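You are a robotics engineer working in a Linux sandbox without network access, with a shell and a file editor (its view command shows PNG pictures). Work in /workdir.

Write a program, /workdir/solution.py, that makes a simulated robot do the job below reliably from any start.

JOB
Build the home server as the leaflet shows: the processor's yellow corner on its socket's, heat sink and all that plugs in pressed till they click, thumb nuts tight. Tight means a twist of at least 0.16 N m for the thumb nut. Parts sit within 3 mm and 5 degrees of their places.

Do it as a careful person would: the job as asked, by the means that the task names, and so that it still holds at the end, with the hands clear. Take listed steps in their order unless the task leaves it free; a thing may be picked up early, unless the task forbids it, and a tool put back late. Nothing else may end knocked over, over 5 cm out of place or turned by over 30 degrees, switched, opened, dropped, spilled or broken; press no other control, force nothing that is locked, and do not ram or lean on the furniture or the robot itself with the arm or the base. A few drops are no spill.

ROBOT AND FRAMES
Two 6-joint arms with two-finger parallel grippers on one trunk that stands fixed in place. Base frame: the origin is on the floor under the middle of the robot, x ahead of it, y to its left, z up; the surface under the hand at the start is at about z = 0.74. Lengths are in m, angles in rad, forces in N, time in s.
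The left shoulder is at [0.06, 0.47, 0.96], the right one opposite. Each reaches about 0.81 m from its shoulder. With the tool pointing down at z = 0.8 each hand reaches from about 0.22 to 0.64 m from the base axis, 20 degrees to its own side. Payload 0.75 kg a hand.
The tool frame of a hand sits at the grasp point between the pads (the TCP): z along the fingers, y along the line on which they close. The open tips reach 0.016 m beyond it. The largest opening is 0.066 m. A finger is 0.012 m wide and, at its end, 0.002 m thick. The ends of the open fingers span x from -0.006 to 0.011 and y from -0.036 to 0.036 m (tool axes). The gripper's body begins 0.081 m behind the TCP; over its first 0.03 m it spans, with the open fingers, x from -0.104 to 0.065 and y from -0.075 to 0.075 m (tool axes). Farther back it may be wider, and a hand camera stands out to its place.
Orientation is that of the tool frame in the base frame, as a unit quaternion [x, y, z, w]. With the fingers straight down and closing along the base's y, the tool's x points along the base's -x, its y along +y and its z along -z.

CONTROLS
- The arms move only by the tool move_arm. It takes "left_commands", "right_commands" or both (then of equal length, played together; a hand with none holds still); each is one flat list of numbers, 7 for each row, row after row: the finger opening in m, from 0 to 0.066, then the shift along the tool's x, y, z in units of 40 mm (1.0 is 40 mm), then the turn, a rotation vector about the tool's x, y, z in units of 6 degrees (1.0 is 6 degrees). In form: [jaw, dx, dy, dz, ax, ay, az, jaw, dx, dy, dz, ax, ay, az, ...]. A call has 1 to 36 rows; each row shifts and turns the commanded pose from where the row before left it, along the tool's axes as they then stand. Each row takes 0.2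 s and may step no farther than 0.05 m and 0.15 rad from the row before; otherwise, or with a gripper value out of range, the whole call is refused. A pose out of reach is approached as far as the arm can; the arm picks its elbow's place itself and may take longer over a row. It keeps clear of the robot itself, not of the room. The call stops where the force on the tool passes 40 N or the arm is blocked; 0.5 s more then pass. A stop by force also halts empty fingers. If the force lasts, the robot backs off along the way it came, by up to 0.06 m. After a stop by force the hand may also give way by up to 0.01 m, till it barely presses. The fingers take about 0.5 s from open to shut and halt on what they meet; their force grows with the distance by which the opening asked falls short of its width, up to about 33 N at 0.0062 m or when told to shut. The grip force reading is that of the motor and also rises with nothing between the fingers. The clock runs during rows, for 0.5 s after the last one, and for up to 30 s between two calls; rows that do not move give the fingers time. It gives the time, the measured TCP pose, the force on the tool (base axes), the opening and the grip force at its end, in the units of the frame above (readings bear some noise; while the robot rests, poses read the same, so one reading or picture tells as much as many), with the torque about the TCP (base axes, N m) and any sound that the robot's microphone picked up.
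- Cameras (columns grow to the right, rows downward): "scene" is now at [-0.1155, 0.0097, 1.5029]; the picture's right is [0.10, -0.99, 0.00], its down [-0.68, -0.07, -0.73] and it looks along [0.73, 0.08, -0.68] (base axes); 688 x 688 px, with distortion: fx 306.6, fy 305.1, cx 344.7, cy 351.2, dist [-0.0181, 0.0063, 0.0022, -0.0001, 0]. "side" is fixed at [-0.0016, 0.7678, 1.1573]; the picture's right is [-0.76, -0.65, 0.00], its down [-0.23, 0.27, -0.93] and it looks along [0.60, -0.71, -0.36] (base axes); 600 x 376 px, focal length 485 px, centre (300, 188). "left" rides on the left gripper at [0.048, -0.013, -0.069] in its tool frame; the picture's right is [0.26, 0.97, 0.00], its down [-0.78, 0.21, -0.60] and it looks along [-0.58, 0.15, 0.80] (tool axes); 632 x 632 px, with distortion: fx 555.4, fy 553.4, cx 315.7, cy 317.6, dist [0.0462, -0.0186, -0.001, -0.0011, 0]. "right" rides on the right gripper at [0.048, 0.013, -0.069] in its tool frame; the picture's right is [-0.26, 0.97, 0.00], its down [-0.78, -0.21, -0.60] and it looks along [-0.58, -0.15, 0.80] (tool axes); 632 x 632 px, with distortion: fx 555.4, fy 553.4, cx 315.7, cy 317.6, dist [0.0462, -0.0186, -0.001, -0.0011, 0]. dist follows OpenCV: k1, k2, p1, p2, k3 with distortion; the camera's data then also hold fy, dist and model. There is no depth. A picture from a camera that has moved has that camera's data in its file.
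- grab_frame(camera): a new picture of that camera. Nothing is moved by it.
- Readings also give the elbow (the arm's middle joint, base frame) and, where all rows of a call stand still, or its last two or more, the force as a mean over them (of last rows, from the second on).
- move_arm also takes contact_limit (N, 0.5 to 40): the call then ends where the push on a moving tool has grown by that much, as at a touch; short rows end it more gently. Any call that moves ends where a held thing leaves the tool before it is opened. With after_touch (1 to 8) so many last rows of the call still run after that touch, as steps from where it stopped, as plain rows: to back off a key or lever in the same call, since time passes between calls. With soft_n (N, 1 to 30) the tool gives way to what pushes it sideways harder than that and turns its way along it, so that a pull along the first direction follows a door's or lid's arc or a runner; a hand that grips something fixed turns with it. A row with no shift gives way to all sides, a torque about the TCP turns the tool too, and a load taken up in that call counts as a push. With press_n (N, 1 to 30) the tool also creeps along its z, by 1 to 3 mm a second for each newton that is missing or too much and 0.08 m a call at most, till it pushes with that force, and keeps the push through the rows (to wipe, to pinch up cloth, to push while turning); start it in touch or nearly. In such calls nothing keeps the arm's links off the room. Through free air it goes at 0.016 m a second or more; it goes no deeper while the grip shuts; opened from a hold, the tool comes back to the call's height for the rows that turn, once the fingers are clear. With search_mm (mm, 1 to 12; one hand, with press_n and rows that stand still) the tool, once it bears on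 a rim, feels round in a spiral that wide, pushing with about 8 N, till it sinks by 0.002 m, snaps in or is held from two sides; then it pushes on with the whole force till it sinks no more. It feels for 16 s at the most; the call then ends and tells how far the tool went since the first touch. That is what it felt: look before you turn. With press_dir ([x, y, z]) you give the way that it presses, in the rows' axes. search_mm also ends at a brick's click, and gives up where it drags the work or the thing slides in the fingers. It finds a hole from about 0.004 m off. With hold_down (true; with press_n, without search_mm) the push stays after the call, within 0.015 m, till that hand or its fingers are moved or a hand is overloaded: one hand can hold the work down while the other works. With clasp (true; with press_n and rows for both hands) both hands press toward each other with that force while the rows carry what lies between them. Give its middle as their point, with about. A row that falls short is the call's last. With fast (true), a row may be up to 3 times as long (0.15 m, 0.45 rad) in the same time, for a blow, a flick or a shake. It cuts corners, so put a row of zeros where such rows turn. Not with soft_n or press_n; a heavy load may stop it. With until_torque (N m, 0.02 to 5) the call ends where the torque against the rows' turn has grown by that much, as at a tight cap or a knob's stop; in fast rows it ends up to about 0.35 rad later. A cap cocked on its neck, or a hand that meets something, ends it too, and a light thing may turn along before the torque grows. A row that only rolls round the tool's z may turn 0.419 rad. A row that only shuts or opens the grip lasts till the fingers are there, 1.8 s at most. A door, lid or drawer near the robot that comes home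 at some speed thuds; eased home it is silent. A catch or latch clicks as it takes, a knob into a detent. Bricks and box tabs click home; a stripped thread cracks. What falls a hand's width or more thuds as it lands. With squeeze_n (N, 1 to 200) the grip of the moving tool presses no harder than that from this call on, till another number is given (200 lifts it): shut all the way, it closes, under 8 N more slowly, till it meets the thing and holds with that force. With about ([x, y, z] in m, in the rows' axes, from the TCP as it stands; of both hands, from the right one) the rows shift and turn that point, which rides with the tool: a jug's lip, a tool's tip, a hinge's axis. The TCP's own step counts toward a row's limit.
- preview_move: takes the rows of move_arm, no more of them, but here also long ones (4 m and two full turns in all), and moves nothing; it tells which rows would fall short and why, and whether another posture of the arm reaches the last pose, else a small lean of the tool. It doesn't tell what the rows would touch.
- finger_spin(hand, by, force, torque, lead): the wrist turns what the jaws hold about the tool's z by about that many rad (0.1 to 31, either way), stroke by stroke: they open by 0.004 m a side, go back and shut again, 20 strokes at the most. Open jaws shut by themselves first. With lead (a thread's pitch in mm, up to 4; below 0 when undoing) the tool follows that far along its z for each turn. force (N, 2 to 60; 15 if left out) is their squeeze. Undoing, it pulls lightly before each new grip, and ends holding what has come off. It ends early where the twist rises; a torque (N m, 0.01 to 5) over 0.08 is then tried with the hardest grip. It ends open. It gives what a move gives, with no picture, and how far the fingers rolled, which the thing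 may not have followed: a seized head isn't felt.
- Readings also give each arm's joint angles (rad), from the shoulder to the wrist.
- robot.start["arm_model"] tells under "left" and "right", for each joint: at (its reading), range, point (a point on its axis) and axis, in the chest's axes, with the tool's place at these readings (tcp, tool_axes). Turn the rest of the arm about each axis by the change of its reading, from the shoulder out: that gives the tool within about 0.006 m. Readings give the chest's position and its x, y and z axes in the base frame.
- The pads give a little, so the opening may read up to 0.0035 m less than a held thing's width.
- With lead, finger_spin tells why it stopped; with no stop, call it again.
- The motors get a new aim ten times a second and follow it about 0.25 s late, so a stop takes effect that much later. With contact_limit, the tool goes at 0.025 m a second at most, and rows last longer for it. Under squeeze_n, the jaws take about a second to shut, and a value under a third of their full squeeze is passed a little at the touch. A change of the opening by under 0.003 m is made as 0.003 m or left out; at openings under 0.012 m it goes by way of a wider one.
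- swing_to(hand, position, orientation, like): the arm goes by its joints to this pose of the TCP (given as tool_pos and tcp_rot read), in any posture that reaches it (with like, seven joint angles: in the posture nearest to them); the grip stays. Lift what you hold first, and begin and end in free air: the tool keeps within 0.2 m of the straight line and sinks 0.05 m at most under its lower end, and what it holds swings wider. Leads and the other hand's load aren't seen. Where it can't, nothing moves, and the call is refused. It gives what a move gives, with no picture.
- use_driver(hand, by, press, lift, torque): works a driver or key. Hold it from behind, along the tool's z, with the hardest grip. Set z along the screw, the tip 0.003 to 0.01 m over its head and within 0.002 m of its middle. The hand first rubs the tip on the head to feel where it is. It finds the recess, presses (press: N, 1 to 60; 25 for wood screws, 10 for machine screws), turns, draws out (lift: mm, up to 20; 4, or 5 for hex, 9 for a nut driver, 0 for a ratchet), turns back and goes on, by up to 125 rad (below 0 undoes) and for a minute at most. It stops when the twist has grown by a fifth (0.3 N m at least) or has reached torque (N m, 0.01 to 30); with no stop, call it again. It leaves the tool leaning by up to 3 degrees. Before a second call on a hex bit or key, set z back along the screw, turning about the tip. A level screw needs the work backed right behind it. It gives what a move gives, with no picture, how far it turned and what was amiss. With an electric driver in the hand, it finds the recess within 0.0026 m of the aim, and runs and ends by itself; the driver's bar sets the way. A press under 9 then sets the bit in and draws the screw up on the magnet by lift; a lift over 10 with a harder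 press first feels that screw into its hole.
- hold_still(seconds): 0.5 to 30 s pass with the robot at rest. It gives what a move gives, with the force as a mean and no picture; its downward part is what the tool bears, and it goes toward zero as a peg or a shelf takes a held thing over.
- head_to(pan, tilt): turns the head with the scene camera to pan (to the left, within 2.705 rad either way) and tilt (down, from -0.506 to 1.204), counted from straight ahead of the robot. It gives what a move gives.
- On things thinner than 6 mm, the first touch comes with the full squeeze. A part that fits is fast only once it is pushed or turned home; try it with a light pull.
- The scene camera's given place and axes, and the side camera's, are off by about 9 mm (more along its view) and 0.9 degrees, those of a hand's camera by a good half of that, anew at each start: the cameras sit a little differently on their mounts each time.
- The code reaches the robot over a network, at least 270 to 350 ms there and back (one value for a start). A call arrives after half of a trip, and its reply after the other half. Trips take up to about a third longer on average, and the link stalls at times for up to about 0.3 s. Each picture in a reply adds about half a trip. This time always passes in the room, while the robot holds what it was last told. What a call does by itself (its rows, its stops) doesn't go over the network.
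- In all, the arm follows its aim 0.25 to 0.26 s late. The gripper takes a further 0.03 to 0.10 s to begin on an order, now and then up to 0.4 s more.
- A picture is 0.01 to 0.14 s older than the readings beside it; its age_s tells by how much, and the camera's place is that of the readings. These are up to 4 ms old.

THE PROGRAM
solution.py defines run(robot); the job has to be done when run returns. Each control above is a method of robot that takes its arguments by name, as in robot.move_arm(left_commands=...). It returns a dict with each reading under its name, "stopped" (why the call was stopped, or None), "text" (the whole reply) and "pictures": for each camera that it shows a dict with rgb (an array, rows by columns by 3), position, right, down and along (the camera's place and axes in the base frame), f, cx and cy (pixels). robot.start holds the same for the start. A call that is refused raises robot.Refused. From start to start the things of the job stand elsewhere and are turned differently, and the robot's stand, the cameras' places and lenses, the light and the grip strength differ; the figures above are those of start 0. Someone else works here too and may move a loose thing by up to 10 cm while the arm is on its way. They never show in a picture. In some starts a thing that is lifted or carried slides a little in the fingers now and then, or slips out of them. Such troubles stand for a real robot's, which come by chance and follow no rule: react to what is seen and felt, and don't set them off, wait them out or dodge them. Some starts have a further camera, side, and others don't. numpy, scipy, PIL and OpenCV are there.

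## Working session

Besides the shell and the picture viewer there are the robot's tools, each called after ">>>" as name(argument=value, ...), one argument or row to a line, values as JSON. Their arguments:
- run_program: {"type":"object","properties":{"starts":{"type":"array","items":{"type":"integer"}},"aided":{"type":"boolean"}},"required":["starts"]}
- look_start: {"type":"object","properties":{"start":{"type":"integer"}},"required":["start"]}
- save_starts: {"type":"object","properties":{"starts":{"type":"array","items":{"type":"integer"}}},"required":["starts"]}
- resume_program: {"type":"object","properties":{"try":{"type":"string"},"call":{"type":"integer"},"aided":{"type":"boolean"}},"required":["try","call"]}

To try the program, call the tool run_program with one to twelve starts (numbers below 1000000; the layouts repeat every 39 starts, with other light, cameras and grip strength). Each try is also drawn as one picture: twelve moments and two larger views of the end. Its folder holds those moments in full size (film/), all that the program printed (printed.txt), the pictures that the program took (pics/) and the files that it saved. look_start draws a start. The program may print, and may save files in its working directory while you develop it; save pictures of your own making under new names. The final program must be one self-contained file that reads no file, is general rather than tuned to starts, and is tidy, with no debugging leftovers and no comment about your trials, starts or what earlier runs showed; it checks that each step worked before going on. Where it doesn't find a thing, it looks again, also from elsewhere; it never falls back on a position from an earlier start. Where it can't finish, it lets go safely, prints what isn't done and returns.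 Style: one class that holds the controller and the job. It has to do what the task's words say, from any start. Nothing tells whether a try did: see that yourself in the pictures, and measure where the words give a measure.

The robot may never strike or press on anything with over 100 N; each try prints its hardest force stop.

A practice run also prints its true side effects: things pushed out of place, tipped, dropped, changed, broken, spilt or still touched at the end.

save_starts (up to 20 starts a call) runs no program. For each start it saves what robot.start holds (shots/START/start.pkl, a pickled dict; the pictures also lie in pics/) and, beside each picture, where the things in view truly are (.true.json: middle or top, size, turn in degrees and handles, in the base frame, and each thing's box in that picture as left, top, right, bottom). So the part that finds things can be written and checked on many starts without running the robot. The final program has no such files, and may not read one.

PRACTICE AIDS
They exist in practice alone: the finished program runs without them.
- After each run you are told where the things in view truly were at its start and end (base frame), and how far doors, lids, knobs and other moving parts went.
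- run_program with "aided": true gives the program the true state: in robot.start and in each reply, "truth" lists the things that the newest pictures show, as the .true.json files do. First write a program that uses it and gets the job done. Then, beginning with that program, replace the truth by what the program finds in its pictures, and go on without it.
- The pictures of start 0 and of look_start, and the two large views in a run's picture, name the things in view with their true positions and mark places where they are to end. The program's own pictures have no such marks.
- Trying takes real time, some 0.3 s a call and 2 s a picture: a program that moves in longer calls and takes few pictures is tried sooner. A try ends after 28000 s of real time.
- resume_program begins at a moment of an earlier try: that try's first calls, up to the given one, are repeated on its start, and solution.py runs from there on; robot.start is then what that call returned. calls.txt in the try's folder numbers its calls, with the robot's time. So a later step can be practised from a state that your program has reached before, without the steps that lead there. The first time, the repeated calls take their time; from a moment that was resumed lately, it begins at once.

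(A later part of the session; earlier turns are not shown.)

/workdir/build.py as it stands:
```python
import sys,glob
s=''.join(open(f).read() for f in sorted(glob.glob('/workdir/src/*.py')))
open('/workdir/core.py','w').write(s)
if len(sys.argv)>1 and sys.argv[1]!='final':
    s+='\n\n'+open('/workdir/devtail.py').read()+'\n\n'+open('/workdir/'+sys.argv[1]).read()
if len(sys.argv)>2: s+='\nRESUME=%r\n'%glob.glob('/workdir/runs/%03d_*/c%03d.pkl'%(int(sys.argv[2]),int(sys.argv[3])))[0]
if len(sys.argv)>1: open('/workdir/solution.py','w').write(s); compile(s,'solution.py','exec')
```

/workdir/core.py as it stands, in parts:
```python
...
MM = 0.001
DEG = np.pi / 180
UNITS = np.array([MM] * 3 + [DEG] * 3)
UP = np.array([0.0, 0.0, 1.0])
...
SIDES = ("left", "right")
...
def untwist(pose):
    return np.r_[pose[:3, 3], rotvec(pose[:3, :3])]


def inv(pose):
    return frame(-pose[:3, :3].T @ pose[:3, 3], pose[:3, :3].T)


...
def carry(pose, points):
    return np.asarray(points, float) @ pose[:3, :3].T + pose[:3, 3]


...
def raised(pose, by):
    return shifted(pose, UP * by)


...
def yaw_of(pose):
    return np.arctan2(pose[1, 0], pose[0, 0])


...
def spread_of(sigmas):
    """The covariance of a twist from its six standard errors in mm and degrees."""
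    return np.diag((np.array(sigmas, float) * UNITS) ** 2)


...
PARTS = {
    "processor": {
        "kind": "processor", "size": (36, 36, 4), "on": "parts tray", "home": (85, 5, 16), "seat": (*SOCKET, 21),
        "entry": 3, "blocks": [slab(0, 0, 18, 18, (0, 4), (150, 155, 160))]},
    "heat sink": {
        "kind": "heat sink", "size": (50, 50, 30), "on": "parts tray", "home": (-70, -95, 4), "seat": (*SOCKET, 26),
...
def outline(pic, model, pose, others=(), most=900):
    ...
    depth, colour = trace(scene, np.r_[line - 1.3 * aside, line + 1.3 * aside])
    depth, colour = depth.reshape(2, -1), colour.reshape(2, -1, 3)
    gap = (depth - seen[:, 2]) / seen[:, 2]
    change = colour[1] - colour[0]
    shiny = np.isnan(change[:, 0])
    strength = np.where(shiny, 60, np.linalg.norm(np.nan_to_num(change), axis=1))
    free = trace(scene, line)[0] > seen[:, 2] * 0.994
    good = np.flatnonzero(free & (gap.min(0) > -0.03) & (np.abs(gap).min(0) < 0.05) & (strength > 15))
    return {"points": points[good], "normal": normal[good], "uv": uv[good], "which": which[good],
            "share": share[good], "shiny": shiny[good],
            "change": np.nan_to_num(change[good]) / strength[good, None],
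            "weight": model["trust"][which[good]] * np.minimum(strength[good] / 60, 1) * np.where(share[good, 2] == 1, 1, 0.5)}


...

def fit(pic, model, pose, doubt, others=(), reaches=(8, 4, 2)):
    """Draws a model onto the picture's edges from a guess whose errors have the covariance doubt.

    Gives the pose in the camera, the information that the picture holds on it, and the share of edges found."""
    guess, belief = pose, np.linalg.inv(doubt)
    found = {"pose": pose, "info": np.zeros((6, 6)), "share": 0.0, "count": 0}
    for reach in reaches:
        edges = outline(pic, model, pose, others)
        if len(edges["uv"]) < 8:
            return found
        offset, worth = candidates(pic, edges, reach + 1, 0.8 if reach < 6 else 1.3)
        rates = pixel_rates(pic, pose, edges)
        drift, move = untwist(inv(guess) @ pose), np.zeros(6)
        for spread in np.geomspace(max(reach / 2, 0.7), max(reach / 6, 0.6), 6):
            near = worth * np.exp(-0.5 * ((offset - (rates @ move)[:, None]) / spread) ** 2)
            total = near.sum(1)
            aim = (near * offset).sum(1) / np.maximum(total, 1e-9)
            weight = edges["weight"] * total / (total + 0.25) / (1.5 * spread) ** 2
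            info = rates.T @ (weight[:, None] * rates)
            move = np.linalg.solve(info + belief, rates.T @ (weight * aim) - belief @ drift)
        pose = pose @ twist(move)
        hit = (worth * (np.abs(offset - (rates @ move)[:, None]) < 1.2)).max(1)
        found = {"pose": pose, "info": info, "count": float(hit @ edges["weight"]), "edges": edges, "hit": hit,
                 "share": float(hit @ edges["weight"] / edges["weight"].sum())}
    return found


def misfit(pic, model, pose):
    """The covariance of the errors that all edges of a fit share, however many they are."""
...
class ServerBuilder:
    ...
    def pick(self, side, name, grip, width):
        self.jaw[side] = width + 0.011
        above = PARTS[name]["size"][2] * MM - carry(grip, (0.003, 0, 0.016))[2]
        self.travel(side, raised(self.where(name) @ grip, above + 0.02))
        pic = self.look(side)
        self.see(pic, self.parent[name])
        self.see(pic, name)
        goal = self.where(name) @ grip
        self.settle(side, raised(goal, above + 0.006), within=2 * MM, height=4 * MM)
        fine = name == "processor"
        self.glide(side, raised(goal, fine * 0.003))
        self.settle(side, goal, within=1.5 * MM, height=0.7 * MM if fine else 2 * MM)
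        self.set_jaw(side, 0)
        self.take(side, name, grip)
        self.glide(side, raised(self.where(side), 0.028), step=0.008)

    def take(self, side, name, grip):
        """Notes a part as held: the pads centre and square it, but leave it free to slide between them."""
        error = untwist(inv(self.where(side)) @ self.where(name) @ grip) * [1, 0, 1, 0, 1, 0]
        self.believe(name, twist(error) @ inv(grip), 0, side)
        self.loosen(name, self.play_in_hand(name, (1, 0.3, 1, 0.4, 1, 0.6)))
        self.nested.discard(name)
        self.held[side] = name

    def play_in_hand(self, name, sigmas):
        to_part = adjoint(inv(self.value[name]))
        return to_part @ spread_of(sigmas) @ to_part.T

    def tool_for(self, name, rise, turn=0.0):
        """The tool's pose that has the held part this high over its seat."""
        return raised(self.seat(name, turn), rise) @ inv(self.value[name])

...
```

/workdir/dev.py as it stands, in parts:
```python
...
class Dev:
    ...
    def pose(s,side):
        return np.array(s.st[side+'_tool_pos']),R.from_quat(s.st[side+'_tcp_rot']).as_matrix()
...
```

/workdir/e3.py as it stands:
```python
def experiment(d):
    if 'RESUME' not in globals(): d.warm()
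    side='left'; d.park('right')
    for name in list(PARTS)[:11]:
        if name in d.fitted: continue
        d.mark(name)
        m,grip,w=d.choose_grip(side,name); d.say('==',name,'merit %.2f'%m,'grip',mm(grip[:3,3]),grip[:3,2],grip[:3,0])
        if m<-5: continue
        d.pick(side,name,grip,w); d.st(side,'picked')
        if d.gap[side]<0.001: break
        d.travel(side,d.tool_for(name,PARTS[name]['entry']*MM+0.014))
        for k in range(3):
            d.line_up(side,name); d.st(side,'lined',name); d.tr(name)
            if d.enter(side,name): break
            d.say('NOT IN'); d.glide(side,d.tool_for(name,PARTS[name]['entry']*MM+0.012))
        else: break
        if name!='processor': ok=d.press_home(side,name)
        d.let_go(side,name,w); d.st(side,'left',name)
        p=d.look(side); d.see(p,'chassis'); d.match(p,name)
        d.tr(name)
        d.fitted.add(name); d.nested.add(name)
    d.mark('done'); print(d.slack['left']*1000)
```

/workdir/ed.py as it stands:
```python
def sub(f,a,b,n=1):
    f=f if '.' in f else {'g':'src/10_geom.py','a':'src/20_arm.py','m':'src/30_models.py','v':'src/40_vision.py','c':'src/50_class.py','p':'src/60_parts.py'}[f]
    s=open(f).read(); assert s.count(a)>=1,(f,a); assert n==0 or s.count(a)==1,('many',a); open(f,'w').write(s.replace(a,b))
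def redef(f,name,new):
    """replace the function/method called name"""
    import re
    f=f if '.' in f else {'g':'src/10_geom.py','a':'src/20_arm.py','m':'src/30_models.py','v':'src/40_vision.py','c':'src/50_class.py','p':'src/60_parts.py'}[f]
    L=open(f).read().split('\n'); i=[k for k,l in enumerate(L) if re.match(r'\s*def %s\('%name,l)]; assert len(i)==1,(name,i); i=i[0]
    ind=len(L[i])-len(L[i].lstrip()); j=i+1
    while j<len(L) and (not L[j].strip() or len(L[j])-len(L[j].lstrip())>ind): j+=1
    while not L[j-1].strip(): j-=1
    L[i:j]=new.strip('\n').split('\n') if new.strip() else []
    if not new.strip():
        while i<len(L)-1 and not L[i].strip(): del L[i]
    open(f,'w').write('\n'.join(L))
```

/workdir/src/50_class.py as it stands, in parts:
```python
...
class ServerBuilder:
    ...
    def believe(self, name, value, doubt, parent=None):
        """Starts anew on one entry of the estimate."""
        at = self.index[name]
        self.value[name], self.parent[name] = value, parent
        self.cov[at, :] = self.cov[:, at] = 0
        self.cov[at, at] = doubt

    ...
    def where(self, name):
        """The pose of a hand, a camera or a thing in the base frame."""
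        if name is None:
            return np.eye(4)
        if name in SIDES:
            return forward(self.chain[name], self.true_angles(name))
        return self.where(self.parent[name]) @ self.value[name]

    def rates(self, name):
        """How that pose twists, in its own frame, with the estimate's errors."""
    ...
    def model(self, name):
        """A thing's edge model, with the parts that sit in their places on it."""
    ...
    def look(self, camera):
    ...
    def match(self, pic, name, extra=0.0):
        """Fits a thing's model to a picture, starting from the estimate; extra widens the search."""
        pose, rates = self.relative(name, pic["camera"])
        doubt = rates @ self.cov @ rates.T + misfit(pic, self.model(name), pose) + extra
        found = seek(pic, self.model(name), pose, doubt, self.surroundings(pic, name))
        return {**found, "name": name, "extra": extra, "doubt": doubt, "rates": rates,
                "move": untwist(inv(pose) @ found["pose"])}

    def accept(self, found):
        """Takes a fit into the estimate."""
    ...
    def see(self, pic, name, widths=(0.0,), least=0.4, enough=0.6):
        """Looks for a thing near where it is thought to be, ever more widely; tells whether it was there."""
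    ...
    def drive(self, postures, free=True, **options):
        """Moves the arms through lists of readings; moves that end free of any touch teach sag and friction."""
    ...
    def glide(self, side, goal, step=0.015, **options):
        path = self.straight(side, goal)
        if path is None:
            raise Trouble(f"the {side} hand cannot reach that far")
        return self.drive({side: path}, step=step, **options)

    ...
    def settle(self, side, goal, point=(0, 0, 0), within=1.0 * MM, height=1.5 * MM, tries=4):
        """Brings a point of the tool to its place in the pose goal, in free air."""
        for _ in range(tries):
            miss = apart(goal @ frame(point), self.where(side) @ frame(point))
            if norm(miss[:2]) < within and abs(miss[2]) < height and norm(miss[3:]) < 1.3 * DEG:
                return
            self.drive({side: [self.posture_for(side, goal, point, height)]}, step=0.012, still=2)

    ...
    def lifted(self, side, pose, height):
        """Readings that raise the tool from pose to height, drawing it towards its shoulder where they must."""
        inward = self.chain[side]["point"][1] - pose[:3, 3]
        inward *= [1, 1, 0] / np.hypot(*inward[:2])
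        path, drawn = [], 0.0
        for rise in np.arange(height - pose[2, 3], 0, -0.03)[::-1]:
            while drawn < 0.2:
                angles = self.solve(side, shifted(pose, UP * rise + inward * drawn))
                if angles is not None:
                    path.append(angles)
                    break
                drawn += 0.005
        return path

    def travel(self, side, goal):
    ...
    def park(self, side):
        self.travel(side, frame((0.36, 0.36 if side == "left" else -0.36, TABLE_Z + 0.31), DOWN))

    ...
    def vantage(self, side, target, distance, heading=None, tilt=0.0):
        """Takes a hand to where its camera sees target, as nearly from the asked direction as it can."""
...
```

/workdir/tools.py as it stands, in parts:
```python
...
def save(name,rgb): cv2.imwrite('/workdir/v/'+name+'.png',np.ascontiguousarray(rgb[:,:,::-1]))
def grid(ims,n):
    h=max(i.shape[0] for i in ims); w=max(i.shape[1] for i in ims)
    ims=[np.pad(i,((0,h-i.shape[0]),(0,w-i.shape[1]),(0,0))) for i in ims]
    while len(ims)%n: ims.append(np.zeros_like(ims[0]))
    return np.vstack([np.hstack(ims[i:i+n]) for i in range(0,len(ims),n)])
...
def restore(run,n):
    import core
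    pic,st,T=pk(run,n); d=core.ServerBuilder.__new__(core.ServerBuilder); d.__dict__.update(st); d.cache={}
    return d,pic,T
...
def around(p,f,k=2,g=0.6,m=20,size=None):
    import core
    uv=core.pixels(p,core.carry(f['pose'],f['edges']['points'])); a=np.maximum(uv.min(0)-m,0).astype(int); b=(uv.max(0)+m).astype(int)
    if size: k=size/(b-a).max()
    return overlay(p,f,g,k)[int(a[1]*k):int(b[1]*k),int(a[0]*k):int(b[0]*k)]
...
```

>>> resume_program(
  try="014_start7",
  call=115,
  aided=true,
)

```text
start 7: the program ran to its end; ended at 302 s after 24 calls; force stops 0; side effects: none; picture: runs/015_start7/film.png
truly, at the start (base frame, m): server chassis middle [0.443, 0.079, 0.81], turned -78.0 degrees; processor middle [0.429, 0.278, 0.758], turned -91.0 degrees; spacer tube middle [0.551, -0.117, 0.803], turned -88.0 degrees; spacer tube middle [0.553, -0.177, 0.803], turned -88.0 degrees; spacer tube middle [0.554, -0.237, 0.803], turned -88.0 degrees; spacer tube middle [0.556, -0.297, 0.803], turned -88.0 degrees; clear cover middle [0.405, -0.211, 0.771], turned -88.0 degrees; heat sink middle [0.331, 0.435, 0.759], turned -91.0 degrees; memory module middle [0.431, 0.458, 0.762], turned -91.0 degrees; memory module middle [0.431, 0.418, 0.762], turned -91.0 degrees; boot stick middle [0.524, 0.277, 0.765], turned -91.0 degrees; network card middle [0.43, 0.378, 0.775], turned -91.0 degrees; controller card middle [0.429, 0.338, 0.777], turned -91.0 degrees; red drive middle [0.525, 0.377, 0.797], turned -91.0 degrees; yellow drive middle [0.526, 0.457, 0.797], turned -91.0 degrees; blue drive middle [0.524, 0.337, 0.797], turned -91.0 degrees
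truly, at the end (base frame, m): server chassis middle [0.443, 0.079, 0.81], turned -78.0 degrees; processor middle [0.393, 0.122, 0.763], turned -78.0 degrees; spacer tube middle [0.551, -0.117, 0.803], turned -88.0 degrees; spacer tube middle [0.553, -0.177, 0.803], turned -88.0 degrees; spacer tube middle [0.554, -0.237, 0.803], turned -88.0 degrees; spacer tube middle [0.556, -0.297, 0.803], turned -88.0 degrees; clear cover middle [0.405, -0.211, 0.771], turned -88.0 degrees; heat sink middle [0.393, 0.122, 0.781], turned -78.0 degrees; memory module middle [0.405, 0.063, 0.774], turned -78.0 degrees; memory module middle [0.411, 0.036, 0.774], turned -78.0 degrees; boot stick middle [0.523, 0.277, 0.765], turned -91.0 degrees; network card middle [0.43, 0.378, 0.775], turned -91.0 degrees; controller card middle [0.498, 0.017, 0.79], turned -78.0 degrees; red drive middle [0.524, 0.377, 0.797], turned -91.0 degrees; yellow drive middle [0.526, 0.457, 0.797], turned -91.0 degrees; blue drive middle [0.524, 0.337, 0.797], turned -91.0 degrees
re 0.78 count 68 move [ 0.2 -0.0  0.2 -0.2 -0.3  0.1] sd [0.2 0.4 0.3 0.2 0.2 0.1]
[119 t264 r6]  settle 1 [ -3.9  -1.6 -18.3  -0.1   0.6  -0.1] -> [ 0.2 -1.5 -1.0  0.2 -0.3 -0.2]
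[120 t265 r7]  settle 0 [ 0.1  0.8  1.3 -0.2 -0.2  0.1] -> [ 0.1  0.8  1.3 -0.2 -0.2  0.1]
[122 t269 r9] picked F [-1.9  1.1 -7.6] gap 3.8 
[124 t278 r15]  pic 31 left  chassis share 0.77 count 154 move [ 0.4  0.7  0.4  0.0  0.0 -0.0] sd [0.1 0.1 0.1 0.1 0.1 0.0]
[124 t278 r15]  pic 31 left  controller card share 0.82 count 24 move [ 1.3 -2.3 -0.4 -1.9 -1.0 -0.7] sd [0.1 0.4 0.7 0.4 0.2 0.3]
[124 t278 r16]  pic 31 left  controller card share 0.79 count 23 move [ 1.1 -3.1  0.7 -2.0 -1.0  0.5] sd [0.1 0.5 1.1 0.6 0.2 0.3]
[128 t285 r19]  settle 4 [ 4.6 -1.8 -1.3  0.9 -2.4  0.8] -> [-3.2  2.0 -6.5  2.0 -0.5  0.1]
[129 t285 r20]  pic 32 left  chassis share 0.81 count 135 move [-0.1  0.5  0.4 -0.0  0.1 -0.0] sd [0.1 0.1 0.1 0.1 0.1 0.0]
[129 t285 r21]  pic 32 left  controller card share 0.90 count 28 move [-1.1  1.8  0.4  1.4  0.5  0.6] sd [0.1 0.3 0.7 0.4 0.2 0.2]
[129 t285 r21]  pic 32 left  controller card share 0.90 count 29 move [-1.0  1.8  1.4  2.0  0.7  0.4] sd [0.1 0.4 1.0 0.5 0.2 0.2]
[133 t292 r24]  settle 4 [-2.8  1.8 -8.6  1.4  0.7 -0.3] -> [ 0.3 -0.8 -0.7  0.5 -0.7  0.0]
[133 t292 r24] lined F [-16.1  19.4  -0.1] gap 3.8 [-0.5 -0.9 19.1 -0.7 -0.3 -0.0]
   truth controller card [0.497, 0.017, 0.808] -78.0 0 in chassis [71.9 39.9 68.0]
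[134 t293 r26]  bear [0. 0. 0.] F [-10.3  13.3   1.4] M [0.01, 0.01, -0.14] [ 0.5 -0.5 10.9 -0.8 -0.4  0.0]
[135 t295 r27]  bear [-0. -0. -3.] F [ 10.4 -14.2   6.6] M [0.27, 0.27, -0.03] [ 0.6  0.6  3.6 -0.7 -0.4  0.1]
[136 t297 r28]  bear [ -0.  -0. -10.] F [-8.3 10.2 11.3] M [0.01, -0.04, -0.05] [ 0.2  0.1  2.9 -0.8 -0.2  0.1]
   !call 137 move_arm None {'heard': 'snap'}
[137 t298 r29]  bear [ -0.  -0. -18.] F [ 6.9 -9.  17.8] M [0.18, 0.05, -0.04] [ 0.3  0.2  0.4 -0.8 -0.2  0.2]
Traceback (most recent call last):
  File "solution.py", line 1243, in run
    try: experiment(d)
         ~~~~~~~~~~^^^
  File "solution.py", line 1286, in experiment
    d.let_go(side,name,w); d.st(side,'left',name)
    ~~~~~~~~^^^^^^^^^^^^^
  File "solution.py", line 1166, in let_go
    self.glide(side, raised(self.where(side), 0.035))
    ~~~~~~~~~~^^^^^^^^^^^^^^^^^^^^^^^^^^^^^^^^^^^^^^^
  File "solution.py", line 943, in glide
    raise Trouble(f"the {side} hand cannot reach that far")
<run_path>.Trouble: the left hand cannot reach that far
[139 t301 r31] end
```

```bash
cd /workdir; python3 -c "
from tools import *
ims=[cv2.imread('runs/015_start7/o%03d.jpg'%n)[:,:,::-1] for n in (31,32)]+[cv2.imread('runs/014_start7/o%03d.jpg'%n)[:,:,::-1] for n in (21,27)]
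save('a',grid(ims,2))"
```

```text
(no output)
```

View /workdir/v/a.png

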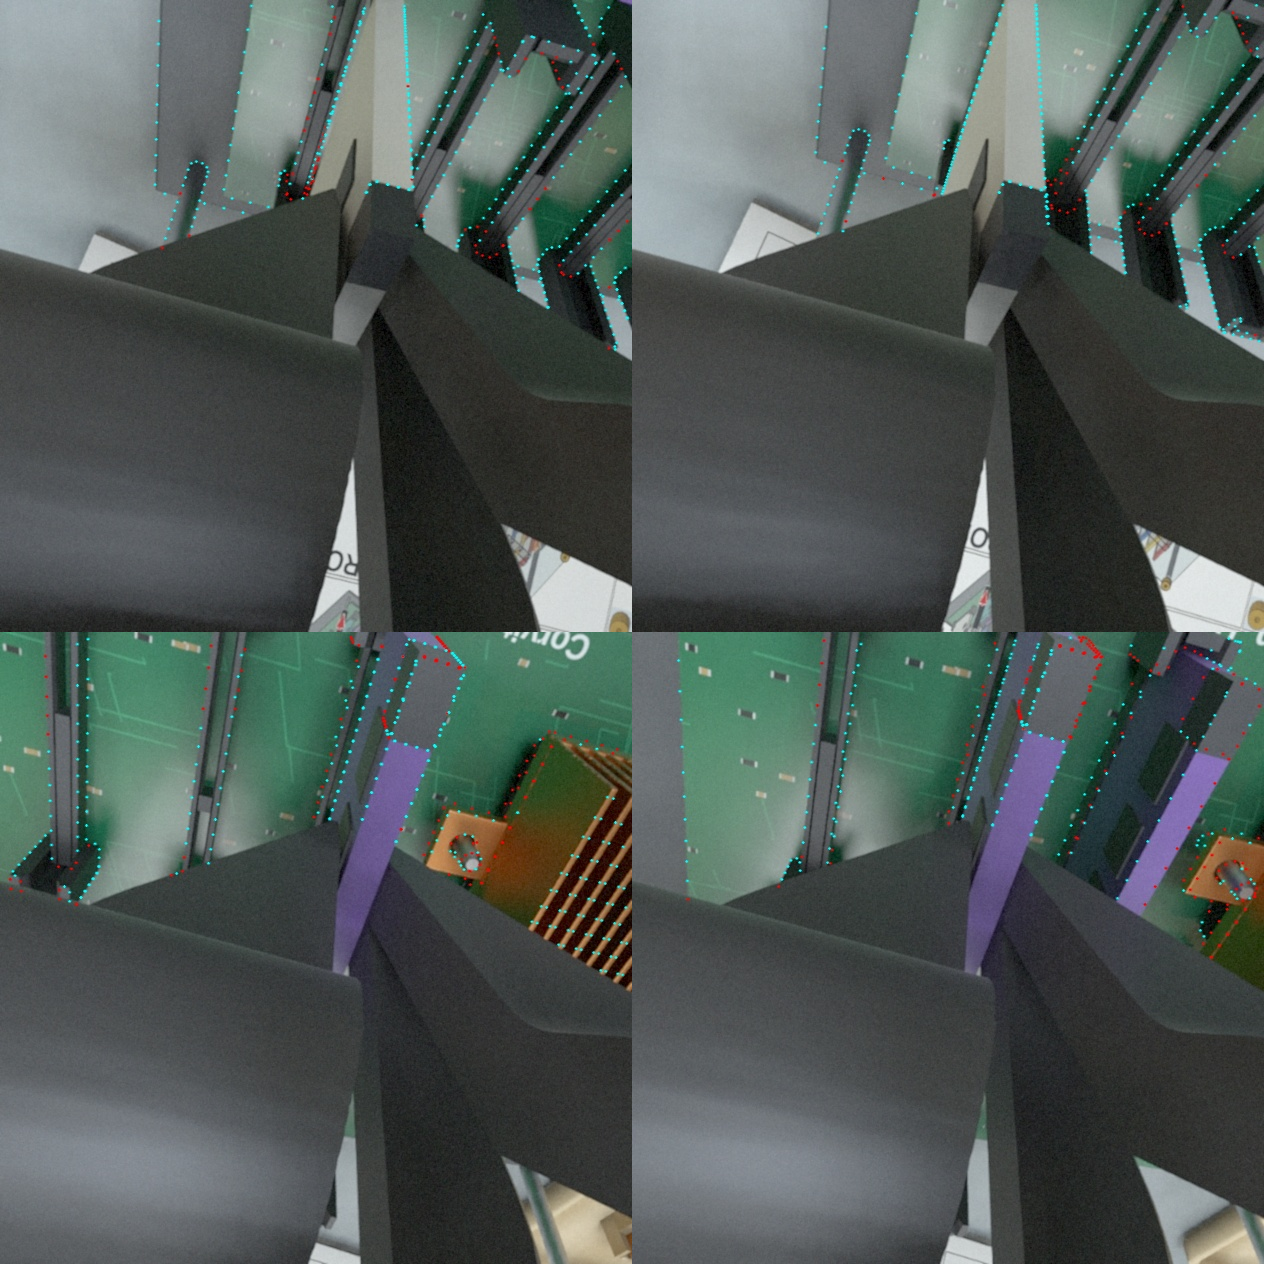

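```bash
cd /workdir; python3 - <<'E'
from ed import *
redef('v','misfit','')
sub('c','misfit(pic, self.model(name), pose) + extra','spread_of((0.12, 0.12, 0.12, 0.04, 0.04, 0.04)) + extra')
sub('v','''        drift, move = untwist(inv(guess) @ pose), np.zeros(6)
''','''        drift, move = untwist(inv(guess) @ pose), np.zeros(6)
        shared = 0.25 ** 2 + (0.15 * MM * pic["f"] / carry(pose, edges["points"])[:, 2]) ** 2
''')
sub('v','''            info = rates.T @''','''            weight /= 1 + shared * np.bincount(edges["line"], weight)[edges["line"]]
            info = rates.T @''')
sub('v','''    return {"points": points[good], "normal": normal[good], "uv": uv[good], "which": which[good],
            "share": share[good], "shiny": shiny[good],
            "change": np.nan_to_num(change[good]) / strength[good, None],
            "weight": model["trust"][which[good]] * np.minimum(strength[good] / 60, 1) * np.where(share[good, 2] == 1, 1, 0.5)}
''','''    weight = model["trust"][which] * np.minimum(strength / 60, 1) * np.where(share[:, 2] == 1, 1, 0.5)
    return {"points": points[good], "normal": normal[good], "uv": uv[good], "shiny": shiny[good],
            "change": np.nan_to_num(change[good]) / strength[good, None], "weight": weight[good],
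            "line": 27 * which[good] + ((share[good] > 0.01).astype(int) + (share[good] > 0.99)) @ [9, 3, 1]}
''')
sub('v','''def fit(pic, model, pose, doubt, others=(), reaches=(8, 4, 2)):
    """Draws a model onto the picture's edges from a guess whose errors have the covariance doubt.

''','''def fit(pic, model, pose, doubt, others=(), reaches=(8, 4, 2)):
    """Draws a model onto the picture's edges from a guess whose errors have the covariance doubt.

    The points of one edge share that edge's error, so a long edge counts little more than a short one.
''')
sub('p','(1, 0.3, 1, 0.4, 1, 0.6)','(0.7, 0.3, 0.7, 0.4, 0.6, 0.6)')
E
python3 build.py; cat > t2.py <<'E'
from tools import *; from core import *; import time
np.set_printoptions(suppress=True,precision=1,linewidth=200)
ims=[]
for r,n,name in ((14,11,'processor'),(14,16,'heat sink'),(14,21,'first memory module'),(14,26,'second memory module'),(15,31,'controller card')):
    d,p,T=restore(r,n); d.believe(name,d.value[name],d.play_in_hand(name,(0.7, 0.3, 0.7, 0.4, 0.6, 0.6)),'left')
    f=d.match(p,'chassis'); print('chassis %.2f'%f['share'],f['move']/UNITS,np.sqrt(np.diag(np.linalg.inv(f['info'])))/UNITS); d.accept(f)
    for ex in (0, d.play_in_hand(name,(4,.1,4,.1,4,.1))):
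        t=time.time(); f=d.match(p,name,ex); print('  ',name,'%.2f %d'%(f['share'],f['count']),f['move']/UNITS,np.sqrt(np.diag(np.linalg.inv(f['info']+np.linalg.inv(f['doubt']))))/UNITS); ims.append(around(p,f,size=380))
save('a',grid(ims,4))
E
python3 t2.py
```

```text
chassis 0.77 [-0.4  0.3  0.3  0.3  0.1 -0. ] [0.1 0.1 0.1 0.1 0.1 0. ]
   processor 0.82 62 [ 0.4 -0.2  1.3  0.2 -0.5 -0.6] [0.2 0.1 0.3 0.4 0.5 0.4]
   processor 0.81 61 [ 0.4 -0.2  1.3  0.3 -0.6 -0.5] [0.2 0.1 0.4 0.4 0.8 0.4]
chassis 0.79 [-0.3  0.1  0.1 -0.   0.1  0. ] [0.1 0.1 0.1 0.1 0.1 0.1]
   heat sink 0.71 211 [-0.5 -0.   0.5 -0.2  0.1 -0.1] [0.1 0.1 0.1 0.2 0.1 0.1]
   heat sink 0.71 211 [-0.5 -0.   0.4 -0.2  0.1 -0.1] [0.1 0.1 0.1 0.2 0.1 0.1]
chassis 0.59 [ 0.4 -0.4 -0.3  0.  -0.1  0.1] [0.1 0.2 0.3 0.4 0.3 0.1]
   first memory module 0.66 45 [ 0.2 -0.3  1.2 -0.9  0.1 -0.2] [0.2 0.3 0.6 0.5 0.3 0.4]
   first memory module 0.73 49 [ 0.3 -0.4  1.9 -0.8  0.1 -0.1] [0.2 0.5 1.  0.9 0.3 0.4]
chassis 0.37 [ 0.2  0.   0.   0.  -0.   0. ] [0.1 0.1 0.3 0.2 0.2 0.1]
   second memory module 0.61 39 [ 0.1 -0.8  1.3 -1.2  0.1  0. ] [0.2 0.3 0.6 0.5 0.3 0.4]
   second memory module 0.61 40 [ 0.  -1.1  0.7 -1.9  0.   0.2] [0.2 0.5 1.1 1.  0.3 0.4]
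chassis 0.78 [ 0.4  0.7  0.4  0.1 -0.  -0. ] [0.1 0.1 0.2 0.1 0.1 0.1]
   controller card 0.79 23 [ 1.1 -2.1  0.3 -1.4 -0.9 -0.1] [0.2 0.7 0.6 0.5 0.2 0.5]
   controller card 0.79 22 [ 1.1 -3.4  2.1 -1.4 -0.9  0.6] [0.3 1.  1.7 1.2 0.3 0.5]
```

```bash
cd /workdir; python3 - <<'E'
from ed import *
sub('p','''        self.glide(side, raised(self.where(side), 0.035))''','''        self.lift(side, 0.035)''')
sub('p','''        self.glide(side, raised(self.where(side), 0.028), step=0.008)''','''        self.lift(side, 0.028, step=0.008)''')
sub('c','''        for rise in np.arange(height - pose[2, 3], 0, -0.03)[::-1]:
            while drawn < 0.2:''','''        for rise in np.arange(height - pose[2, 3], 0, -0.015)[::-1]:
            while drawn < 0.2:''')
sub('c','''                drawn += 0.005
        return path
''','''                drawn += 0.002
        return path

    def lift(self, side, by, step=0.015):
        tool = self.where(side)
        return self.drive({side: self.lifted(side, tool, tool[2, 3] + by)}, step=step)
''')
E
python3 build.py e3.py 14 115
```

```text
(no output)
```

>>> resume_program(
  try="014_start7",
  call=115,
  aided=true,
)

```text
start 7: the program ran to its end; ended at 390 s after 67 calls; force stops 0; side effects: server network is still touched; picture: runs/016_start7/film.png
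truly, at the start (base frame, m): server chassis middle [0.443, 0.079, 0.81], turned -78.0 degrees; processor middle [0.429, 0.278, 0.758], turned -91.0 degrees; spacer tube middle [0.551, -0.117, 0.803], turned -88.0 degrees; spacer tube middle [0.553, -0.177, 0.803], turned -88.0 degrees; spacer tube middle [0.554, -0.237, 0.803], turned -88.0 degrees; spacer tube middle [0.556, -0.297, 0.803], turned -88.0 degrees; clear cover middle [0.405, -0.211, 0.771], turned -88.0 degrees; heat sink middle [0.331, 0.435, 0.759], turned -91.0 degrees; memory module middle [0.431, 0.458, 0.762], turned -91.0 degrees; memory module middle [0.431, 0.418, 0.762], turned -91.0 degrees; boot stick middle [0.524, 0.277, 0.765], turned -91.0 degrees; network card middle [0.43, 0.378, 0.775], turned -91.0 degrees; controller card middle [0.429, 0.338, 0.777], turned -91.0 degrees; red drive middle [0.525, 0.377, 0.797], turned -91.0 degrees; yellow drive middle [0.526, 0.457, 0.797], turned -91.0 degrees; blue drive middle [0.524, 0.337, 0.797], turned -91.0 degrees
truly, at the end (base frame, m): server chassis middle [0.443, 0.079, 0.81], turned -78.0 degrees; spacer tube middle [0.551, -0.117, 0.803], turned -88.0 degrees; spacer tube middle [0.553, -0.177, 0.803], turned -88.0 degrees; spacer tube middle [0.554, -0.237, 0.803], turned -88.0 degrees; spacer tube middle [0.556, -0.297, 0.803], turned -88.0 degrees; clear cover middle [0.405, -0.211, 0.771], turned -88.0 degrees; heat sink middle [0.393, 0.122, 0.781], turned -78.0 degrees; memory module middle [0.405, 0.063, 0.774], turned -78.0 degrees; memory module middle [0.411, 0.036, 0.774], turned -78.0 degrees; boot stick middle [0.523, 0.277, 0.765], turned -91.0 degrees; network card middle [0.423, 0.007, 0.811], turned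 -79.0 degrees; controller card middle [0.498, 0.017, 0.79], turned -78.0 degrees; red drive middle [0.524, 0.377, 0.797], turned -91.0 degrees; yellow drive middle [0.526, 0.457, 0.797], turned -91.0 degrees; blue drive middle [0.524, 0.337, 0.797], turned -91.0 degrees; silver drive middle [0.525, 0.417, 0.797], turned -91.0 degrees
  pic 38 left  chassis share 0.48 count 92 move [ 0.1  0.0 -0.2 -0.0 -0.0  0.0] sd [0.1 0.1 0.2 0.1 0.1 0.1]
[170 t364 r71]  pic 38 left  network card share 0.32 count 10 move [-0.6  0.8 -0.5  0.5  0.2  0.1] sd [0.2 0.4 1.2 0.4 0.2 0.4]
[170 t364 r71]  pic 38 left  network card share 0.30 count 10 move [-0.2  0.4 -4.3  1.2  0.4 -0.2] sd [0.2 0.5 1.7 0.7 0.2 0.4]
[170 t364 r71]  settle 0 [ 0.1  0.6  0.7 -0.3 -0.4 -0.1] -> [ 0.1  0.6  0.7 -0.3 -0.4 -0.1]
[170 t364 r71] lined F [ 14.8 -18.4   1.6] gap 3.8 [ 0.2 -0.5 17.9 -0.4  0.4  0.1]
   truth network card [0.423, 0.009, 0.801] -78.0 0 in chassis [ 64.3 -34.1  61.0]
[171 t367 r72]  bear [0. 0. 0.] F [-1.4  2.4  3.3] M [0.17, 0.01, 0.1] [ 0.8 -0.2 17.5 -0.3  0.2  0.1]
[172 t368 r73]  bear [-0. -0. -4.] F [0.1 0.3 4.1] M [-0.15, -0.1, 0.11] [ 0.8 -0.1 17.4 -0.1  0.3 -0.0]
[173 t373 r76]  bear [ 2.  0. -4.] F [-6.2  8.4  4.4] M [-0.07, -0.05, -0.09] [ 0.7 -1.0 17.0  0.2  0.4 -0.3]
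[173 t373 r76] NOT IN
[175 t375 r79]  pic 39 left  chassis share 0.53 count 114 move [ 0.1  0.3  0.1  0.0 -0.0  0.0] sd [0.1 0.1 0.2 0.1 0.1 0.1]
[175 t375 r79]  pic 39 left  network card share 0.43 count 13 move [-0.0 -0.2 -0.7 -0.1 -0.2  0.0] sd [0.2 0.4 1.2 0.4 0.2 0.4]
[175 t375 r79]  pic 39 left  network card share 0.43 count 14 move [ 0.1 -0.2 -2.0  0.3 -0.1  0.1] sd [0.2 0.4 1.7 0.7 0.2 0.4]
[176 t378 r81]  settle 1 [ 1.6  1.2 -8.1  0.4  0.0  0.1] -> [-0.0 -1.3 -2.3  0.1  0.5  0.1]
[177 t378 r82]  pic 40 left  chassis share 0.50 count 93 move [ 0.0  0.0 -0.1 -0.0  0.0  0.0] sd [0.1 0.1 0.2 0.1 0.1 0.1]
[177 t378 r82]  pic 40 left  network card share 0.25 count 8 move [ 0.1 -0.1 -0.1  0.0 -0.0 -0.0] sd [0.2 0.4 1.1 0.4 0.2 0.4]
[177 t378 r82]  pic 40 left  network card share 0.27 count 10 move [ -0.1   0.6 -10.6   1.1  -0.0  -0.2] sd [0.2 0.9 2.1 1.1 0.2 0.4]
[178 t380 r84]  settle 1 [-0.3 -0.4 -4.5  0.2  0.6  0.1] -> [ 0.5 -0.5 -0.4  0.4  0.4 -0.0]
[178 t380 r84] lined F [  9.6 -10.6  -2.4] gap 3.8 [-0.2 -0.0 18.9  0.3 -0.5  0.0]
   truth network card [0.423, 0.009, 0.803] -78.0 1 in chassis [ 64.3 -34.1  63.0]
[179 t382 r85]  bear [0. 0. 0.] F [ 13.2 -17.5   2. ] M [0.31, 0.06, 0.08] [ 1.1  0.5 16.4  0.5 -0.9  0.0]
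[180 t383 r85]  bear [-0. -0. -4.] F [ 13.8 -17.8   2.2] M [0.23, -0.09, 0.09] [ 1.2  0.3 16.4  0.5 -1.1  0.1]
[181 t388 r89]  bear [ 2.  0. -4.] F [-1.9  3.6  0.8] M [0.14, 0.03, -0.1] [-1.6  3.4 17.6  0.5 -1.0  0.4]
[181 t388 r89] NOT IN
[182 t390 r89] MARK done
[ 8.2 15.6  1.3  4.   0.   8. ]
[182 t390 r89] end
```

```bash
cd /workdir; cat > pr.sh <<'E'
#!/bin/bash
# pr.sh RUN [from-pattern] [exclude-pattern]
f=$(ls -d runs/$(printf %03d $1)_*)/printed.txt
sed -n "/${2:-.}/,\$p" $f | grep -v "${3:-zzzz}" | sed 's/ sd \[.*//; s/ M \[[^]]*\]//; s/  */ /g' | cut -c1-170
E
chmod +x pr.sh; ./pr.sh 16 'MARK net' 'tray share\|settle 0\|settle 1' | head -130
```

```text
[143 t306 r35] MARK network card
[143 t306 r35] == network card merit 1.46 grip [ 0.0 3.0 54.0] [ 0. 0. -1.] [-0. 1. 0.]
[146 t319 r40] pic 34 left network card share 0.86 count 61 move [ 0.1 -0.1 0.0 0.0 0.0 0.0]
[149 t324 r42] settle 3 [-16.5 2.2 -20.1 0.1 0.9 0.7] -> [ 1.5 -1.1 0.4 0.4 0.1 0.0]
[153 t331 r45] picked F [-1.5 -0.4 -7.2] gap 3.8 
[156 t341 r52] pic 35 left chassis share 0.63 count 118 move [ 0.2 0.8 -0.3 0.1 -0.0 0.0]
[156 t341 r52] pic 35 left network card share 0.35 count 15 move [-1.1 -0.5 -0.9 -0.0 1.0 -0.6]
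[156 t341 r52] pic 35 left network card share 0.49 count 16 move [-1.6 -4.7 4.2 1.3 0.9 0.0]
[158 t345 r54] settle 2 [10.0 1.7 -7.0 -1.2 0.6 0.1] -> [ 0.4 0.3 1.0 0.9 -0.1 0.3]
[159 t345 r55] pic 36 left chassis share 0.51 count 86 move [ 0.4 -0.0 -0.2 0.0 -0.0 0.0]
[159 t345 r55] pic 36 left network card share 0.44 count 14 move [ 0.7 -1.0 -1.3 -0.2 -0.3 -0.1]
[159 t345 r56] pic 36 left network card share 0.45 count 14 move [ 0.8 -1.1 -1.0 -0.7 -0.5 -0.1]
[160 t348 r57] lined F [-8.7 11.5 1.8] gap 3.8 [-1.0 -0.0 18.0 -0.0 -0.5 -0.3]
 truth network card [0.423, 0.009, 0.802] -79.0 2 in chassis [ 64.3 -34.1 62.0]
[161 t349 r58] bear [0. 0. 0.] F [-4.2 5.4 7.6] [ 1.0 1.4 17.8 0.2 -1.0 -0.1]
[162 t351 r59] bear [-0. -0. -4.] F [-2.6 3.7 6.1] [ 0.9 1.4 17.7 0.2 -0.9 0.0]
[163 t356 r63] bear [ 2. 0. -4.] F [-8.1 9.2 4.6] [ 0.9 1.4 17.5 0.1 -0.9 0.3]
[163 t356 r63] NOT IN
[165 t357 r65] pic 37 left chassis share 0.52 count 110 move [ 0.2 0.0 0.1 0.0 -0.0 -0.0]
[165 t357 r65] pic 37 left network card share 0.42 count 13 move [ 0.2 -0.3 0.1 -0.1 -0.1 -0.0]
[165 t357 r66] pic 37 left network card share 0.44 count 14 move [ 0.9 -1.1 -3.9 -0.6 -0.3 0.2]
[169 t364 r70] settle 4 [-2.8 2.7 -7.1 0.8 0.6 -0.1] -> [ 0.2 -0.3 2.8 -0.5 -0.6 -0.1]
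[170 t364 r71] pic 38 left chassis share 0.48 count 92 move [ 0.1 0.0 -0.2 -0.0 -0.0 0.0]
[170 t364 r71] pic 38 left network card share 0.32 count 10 move [-0.6 0.8 -0.5 0.5 0.2 0.1]
[170 t364 r71] pic 38 left network card share 0.30 count 10 move [-0.2 0.4 -4.3 1.2 0.4 -0.2]
[170 t364 r71] lined F [ 14.8 -18.4 1.6] gap 3.8 [ 0.2 -0.5 17.9 -0.4 0.4 0.1]
 truth network card [0.423, 0.009, 0.801] -78.0 0 in chassis [ 64.3 -34.1 61.0]
[171 t367 r72] bear [0. 0. 0.] F [-1.4 2.4 3.3] [ 0.8 -0.2 17.5 -0.3 0.2 0.1]
[172 t368 r73] bear [-0. -0. -4.] F [0.1 0.3 4.1] [ 0.8 -0.1 17.4 -0.1 0.3 -0.0]
[173 t373 r76] bear [ 2. 0. -4.] F [-6.2 8.4 4.4] [ 0.7 -1.0 17.0 0.2 0.4 -0.3]
[173 t373 r76] NOT IN
[175 t375 r79] pic 39 left chassis share 0.53 count 114 move [ 0.1 0.3 0.1 0.0 -0.0 0.0]
[175 t375 r79] pic 39 left network card share 0.43 count 13 move [-0.0 -0.2 -0.7 -0.1 -0.2 0.0]
[175 t375 r79] pic 39 left network card share 0.43 count 14 move [ 0.1 -0.2 -2.0 0.3 -0.1 0.1]
[177 t378 r82] pic 40 left chassis share 0.50 count 93 move [ 0.0 0.0 -0.1 -0.0 0.0 0.0]
[177 t378 r82] pic 40 left network card share 0.25 count 8 move [ 0.1 -0.1 -0.1 0.0 -0.0 -0.0]
[177 t378 r82] pic 40 left network card share 0.27 count 10 move [ -0.1 0.6 -10.6 1.1 -0.0 -0.2]
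[178 t380 r84] lined F [ 9.6 -10.6 -2.4] gap 3.8 [-0.2 -0.0 18.9 0.3 -0.5 0.0]
 truth network card [0.423, 0.009, 0.803] -78.0 1 in chassis [ 64.3 -34.1 63.0]
[179 t382 r85] bear [0. 0. 0.] F [ 13.2 -17.5 2. ] [ 1.1 0.5 16.4 0.5 -0.9 0.0]
[180 t383 r85] bear [-0. -0. -4.] F [ 13.8 -17.8 2.2] [ 1.2 0.3 16.4 0.5 -1.1 0.1]
[181 t388 r89] bear [ 2. 0. -4.] F [-1.9 3.6 0.8] [-1.6 3.4 17.6 0.5 -1.0 0.4]
[181 t388 r89] NOT IN
[182 t390 r89] MARK done
[ 8.2 15.6 1.3 4. 0. 8. ]
[182 t390 r89] end
```

```bash
cd /workdir; python3 -c "
from tools import *
ims=[cv2.imread('runs/016_start7/o%03d.jpg'%n)[:,:,::-1] for n in (34,35,36,33)]
save('a',grid(ims,2))"
```

```text
(no output)
```

View /workdir/v/a.png

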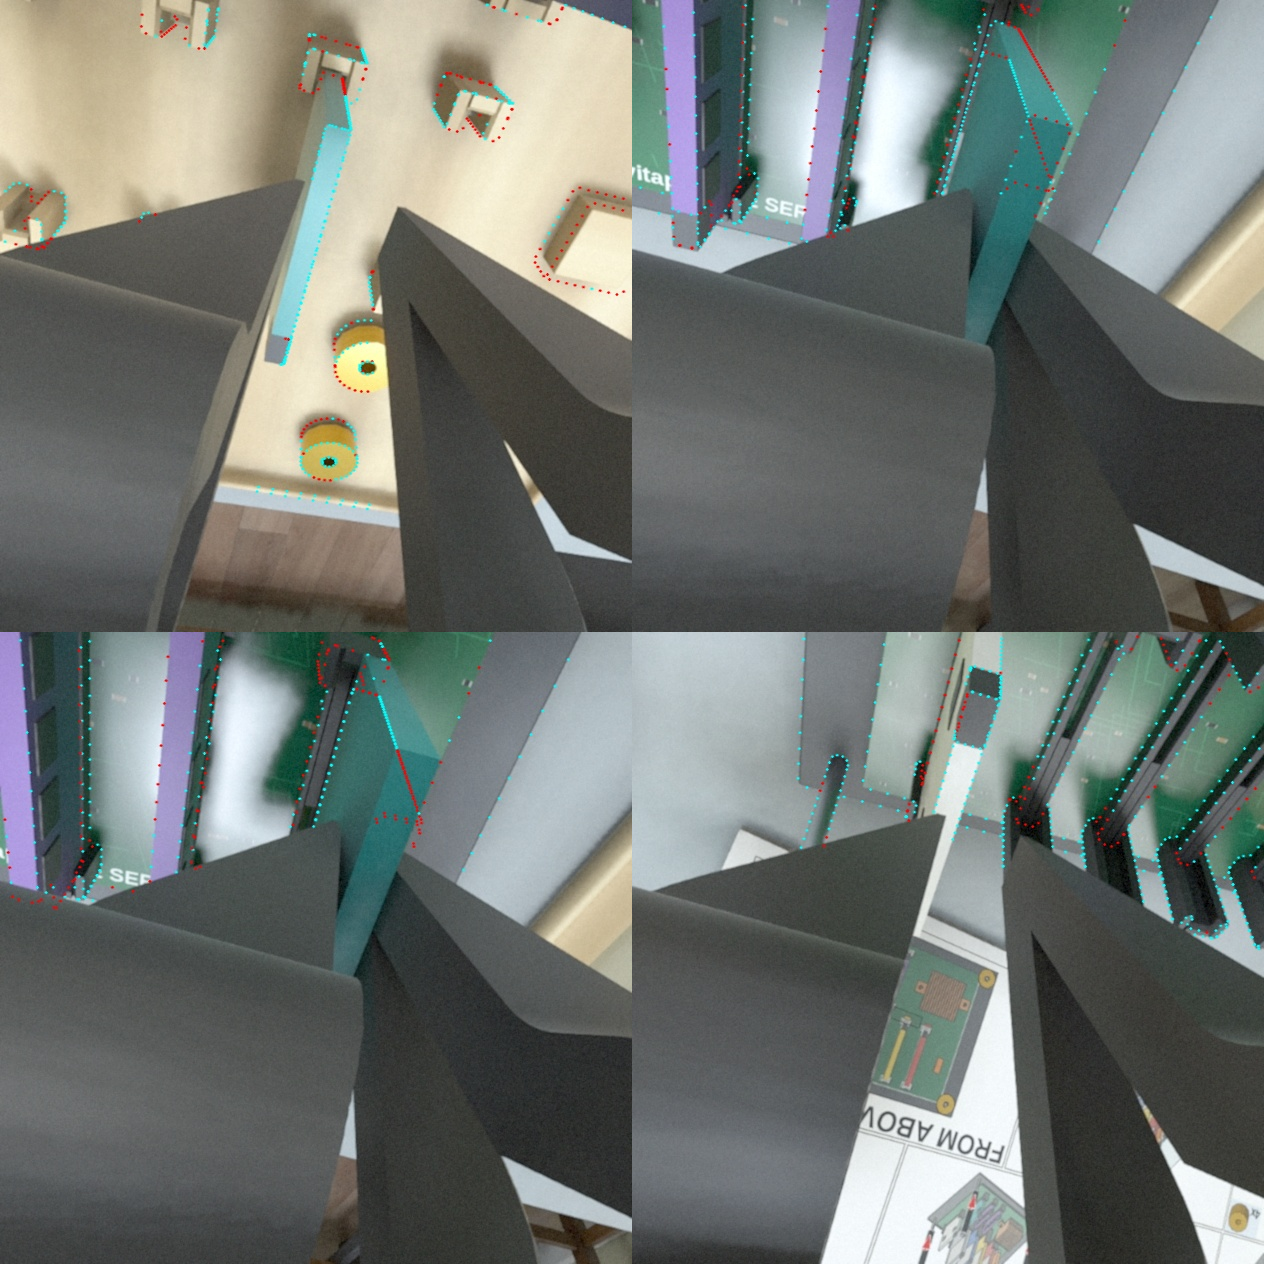

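```bash
cd /workdir; python3 - <<'E'
from ed import *
redef('p','line_up','''
    def watch(self, side):
        """Takes an idle hand to where it is out of the way and sees the chassis from its side."""
        chassis = self.where("chassis")
        heading = yaw_of(chassis) + (0 if side == "left" else np.pi)
        self.vantage(side, chassis[:3, 3] + 0.06 * UP, 0.42, heading, 30 * DEG)

    def line_up(self, side, name):
        entry, point = PARTS[name]["entry"] * MM, self.value[name][:3, 3]
        slides = [self.play_in_hand(name, (s, 0.05, s, 0.05, s, 0.05)) for s in (0.2, 3)]
        for rise in (0.006, 0.004):
            pic = self.look(side)
            self.see(pic, "chassis")
            if PARTS[name]["kind"] != "card":
                self.see(pic, name, slides, enough=1)
            elif rise > 0.005:
                pic = self.look(SIDES[1 - SIDES.index(side)])
                self.see(pic, "chassis")
                self.see(pic, name, slides, enough=1)
            self.settle(side, self.tool_for(name, entry + rise), point, within=rise / 4, height=2.5 * MM)
''')
sub('e3.py',"d.park('right')","d.watch('right')")
sub('e3.py',"p=d.look(side); d.see(p,'chassis'); d.match(p,name)","p=d.look('right'); d.see(p,'chassis'); d.match(p,name)")
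E
python3 build.py e3.py 14 115
```

```text
(no output)
```

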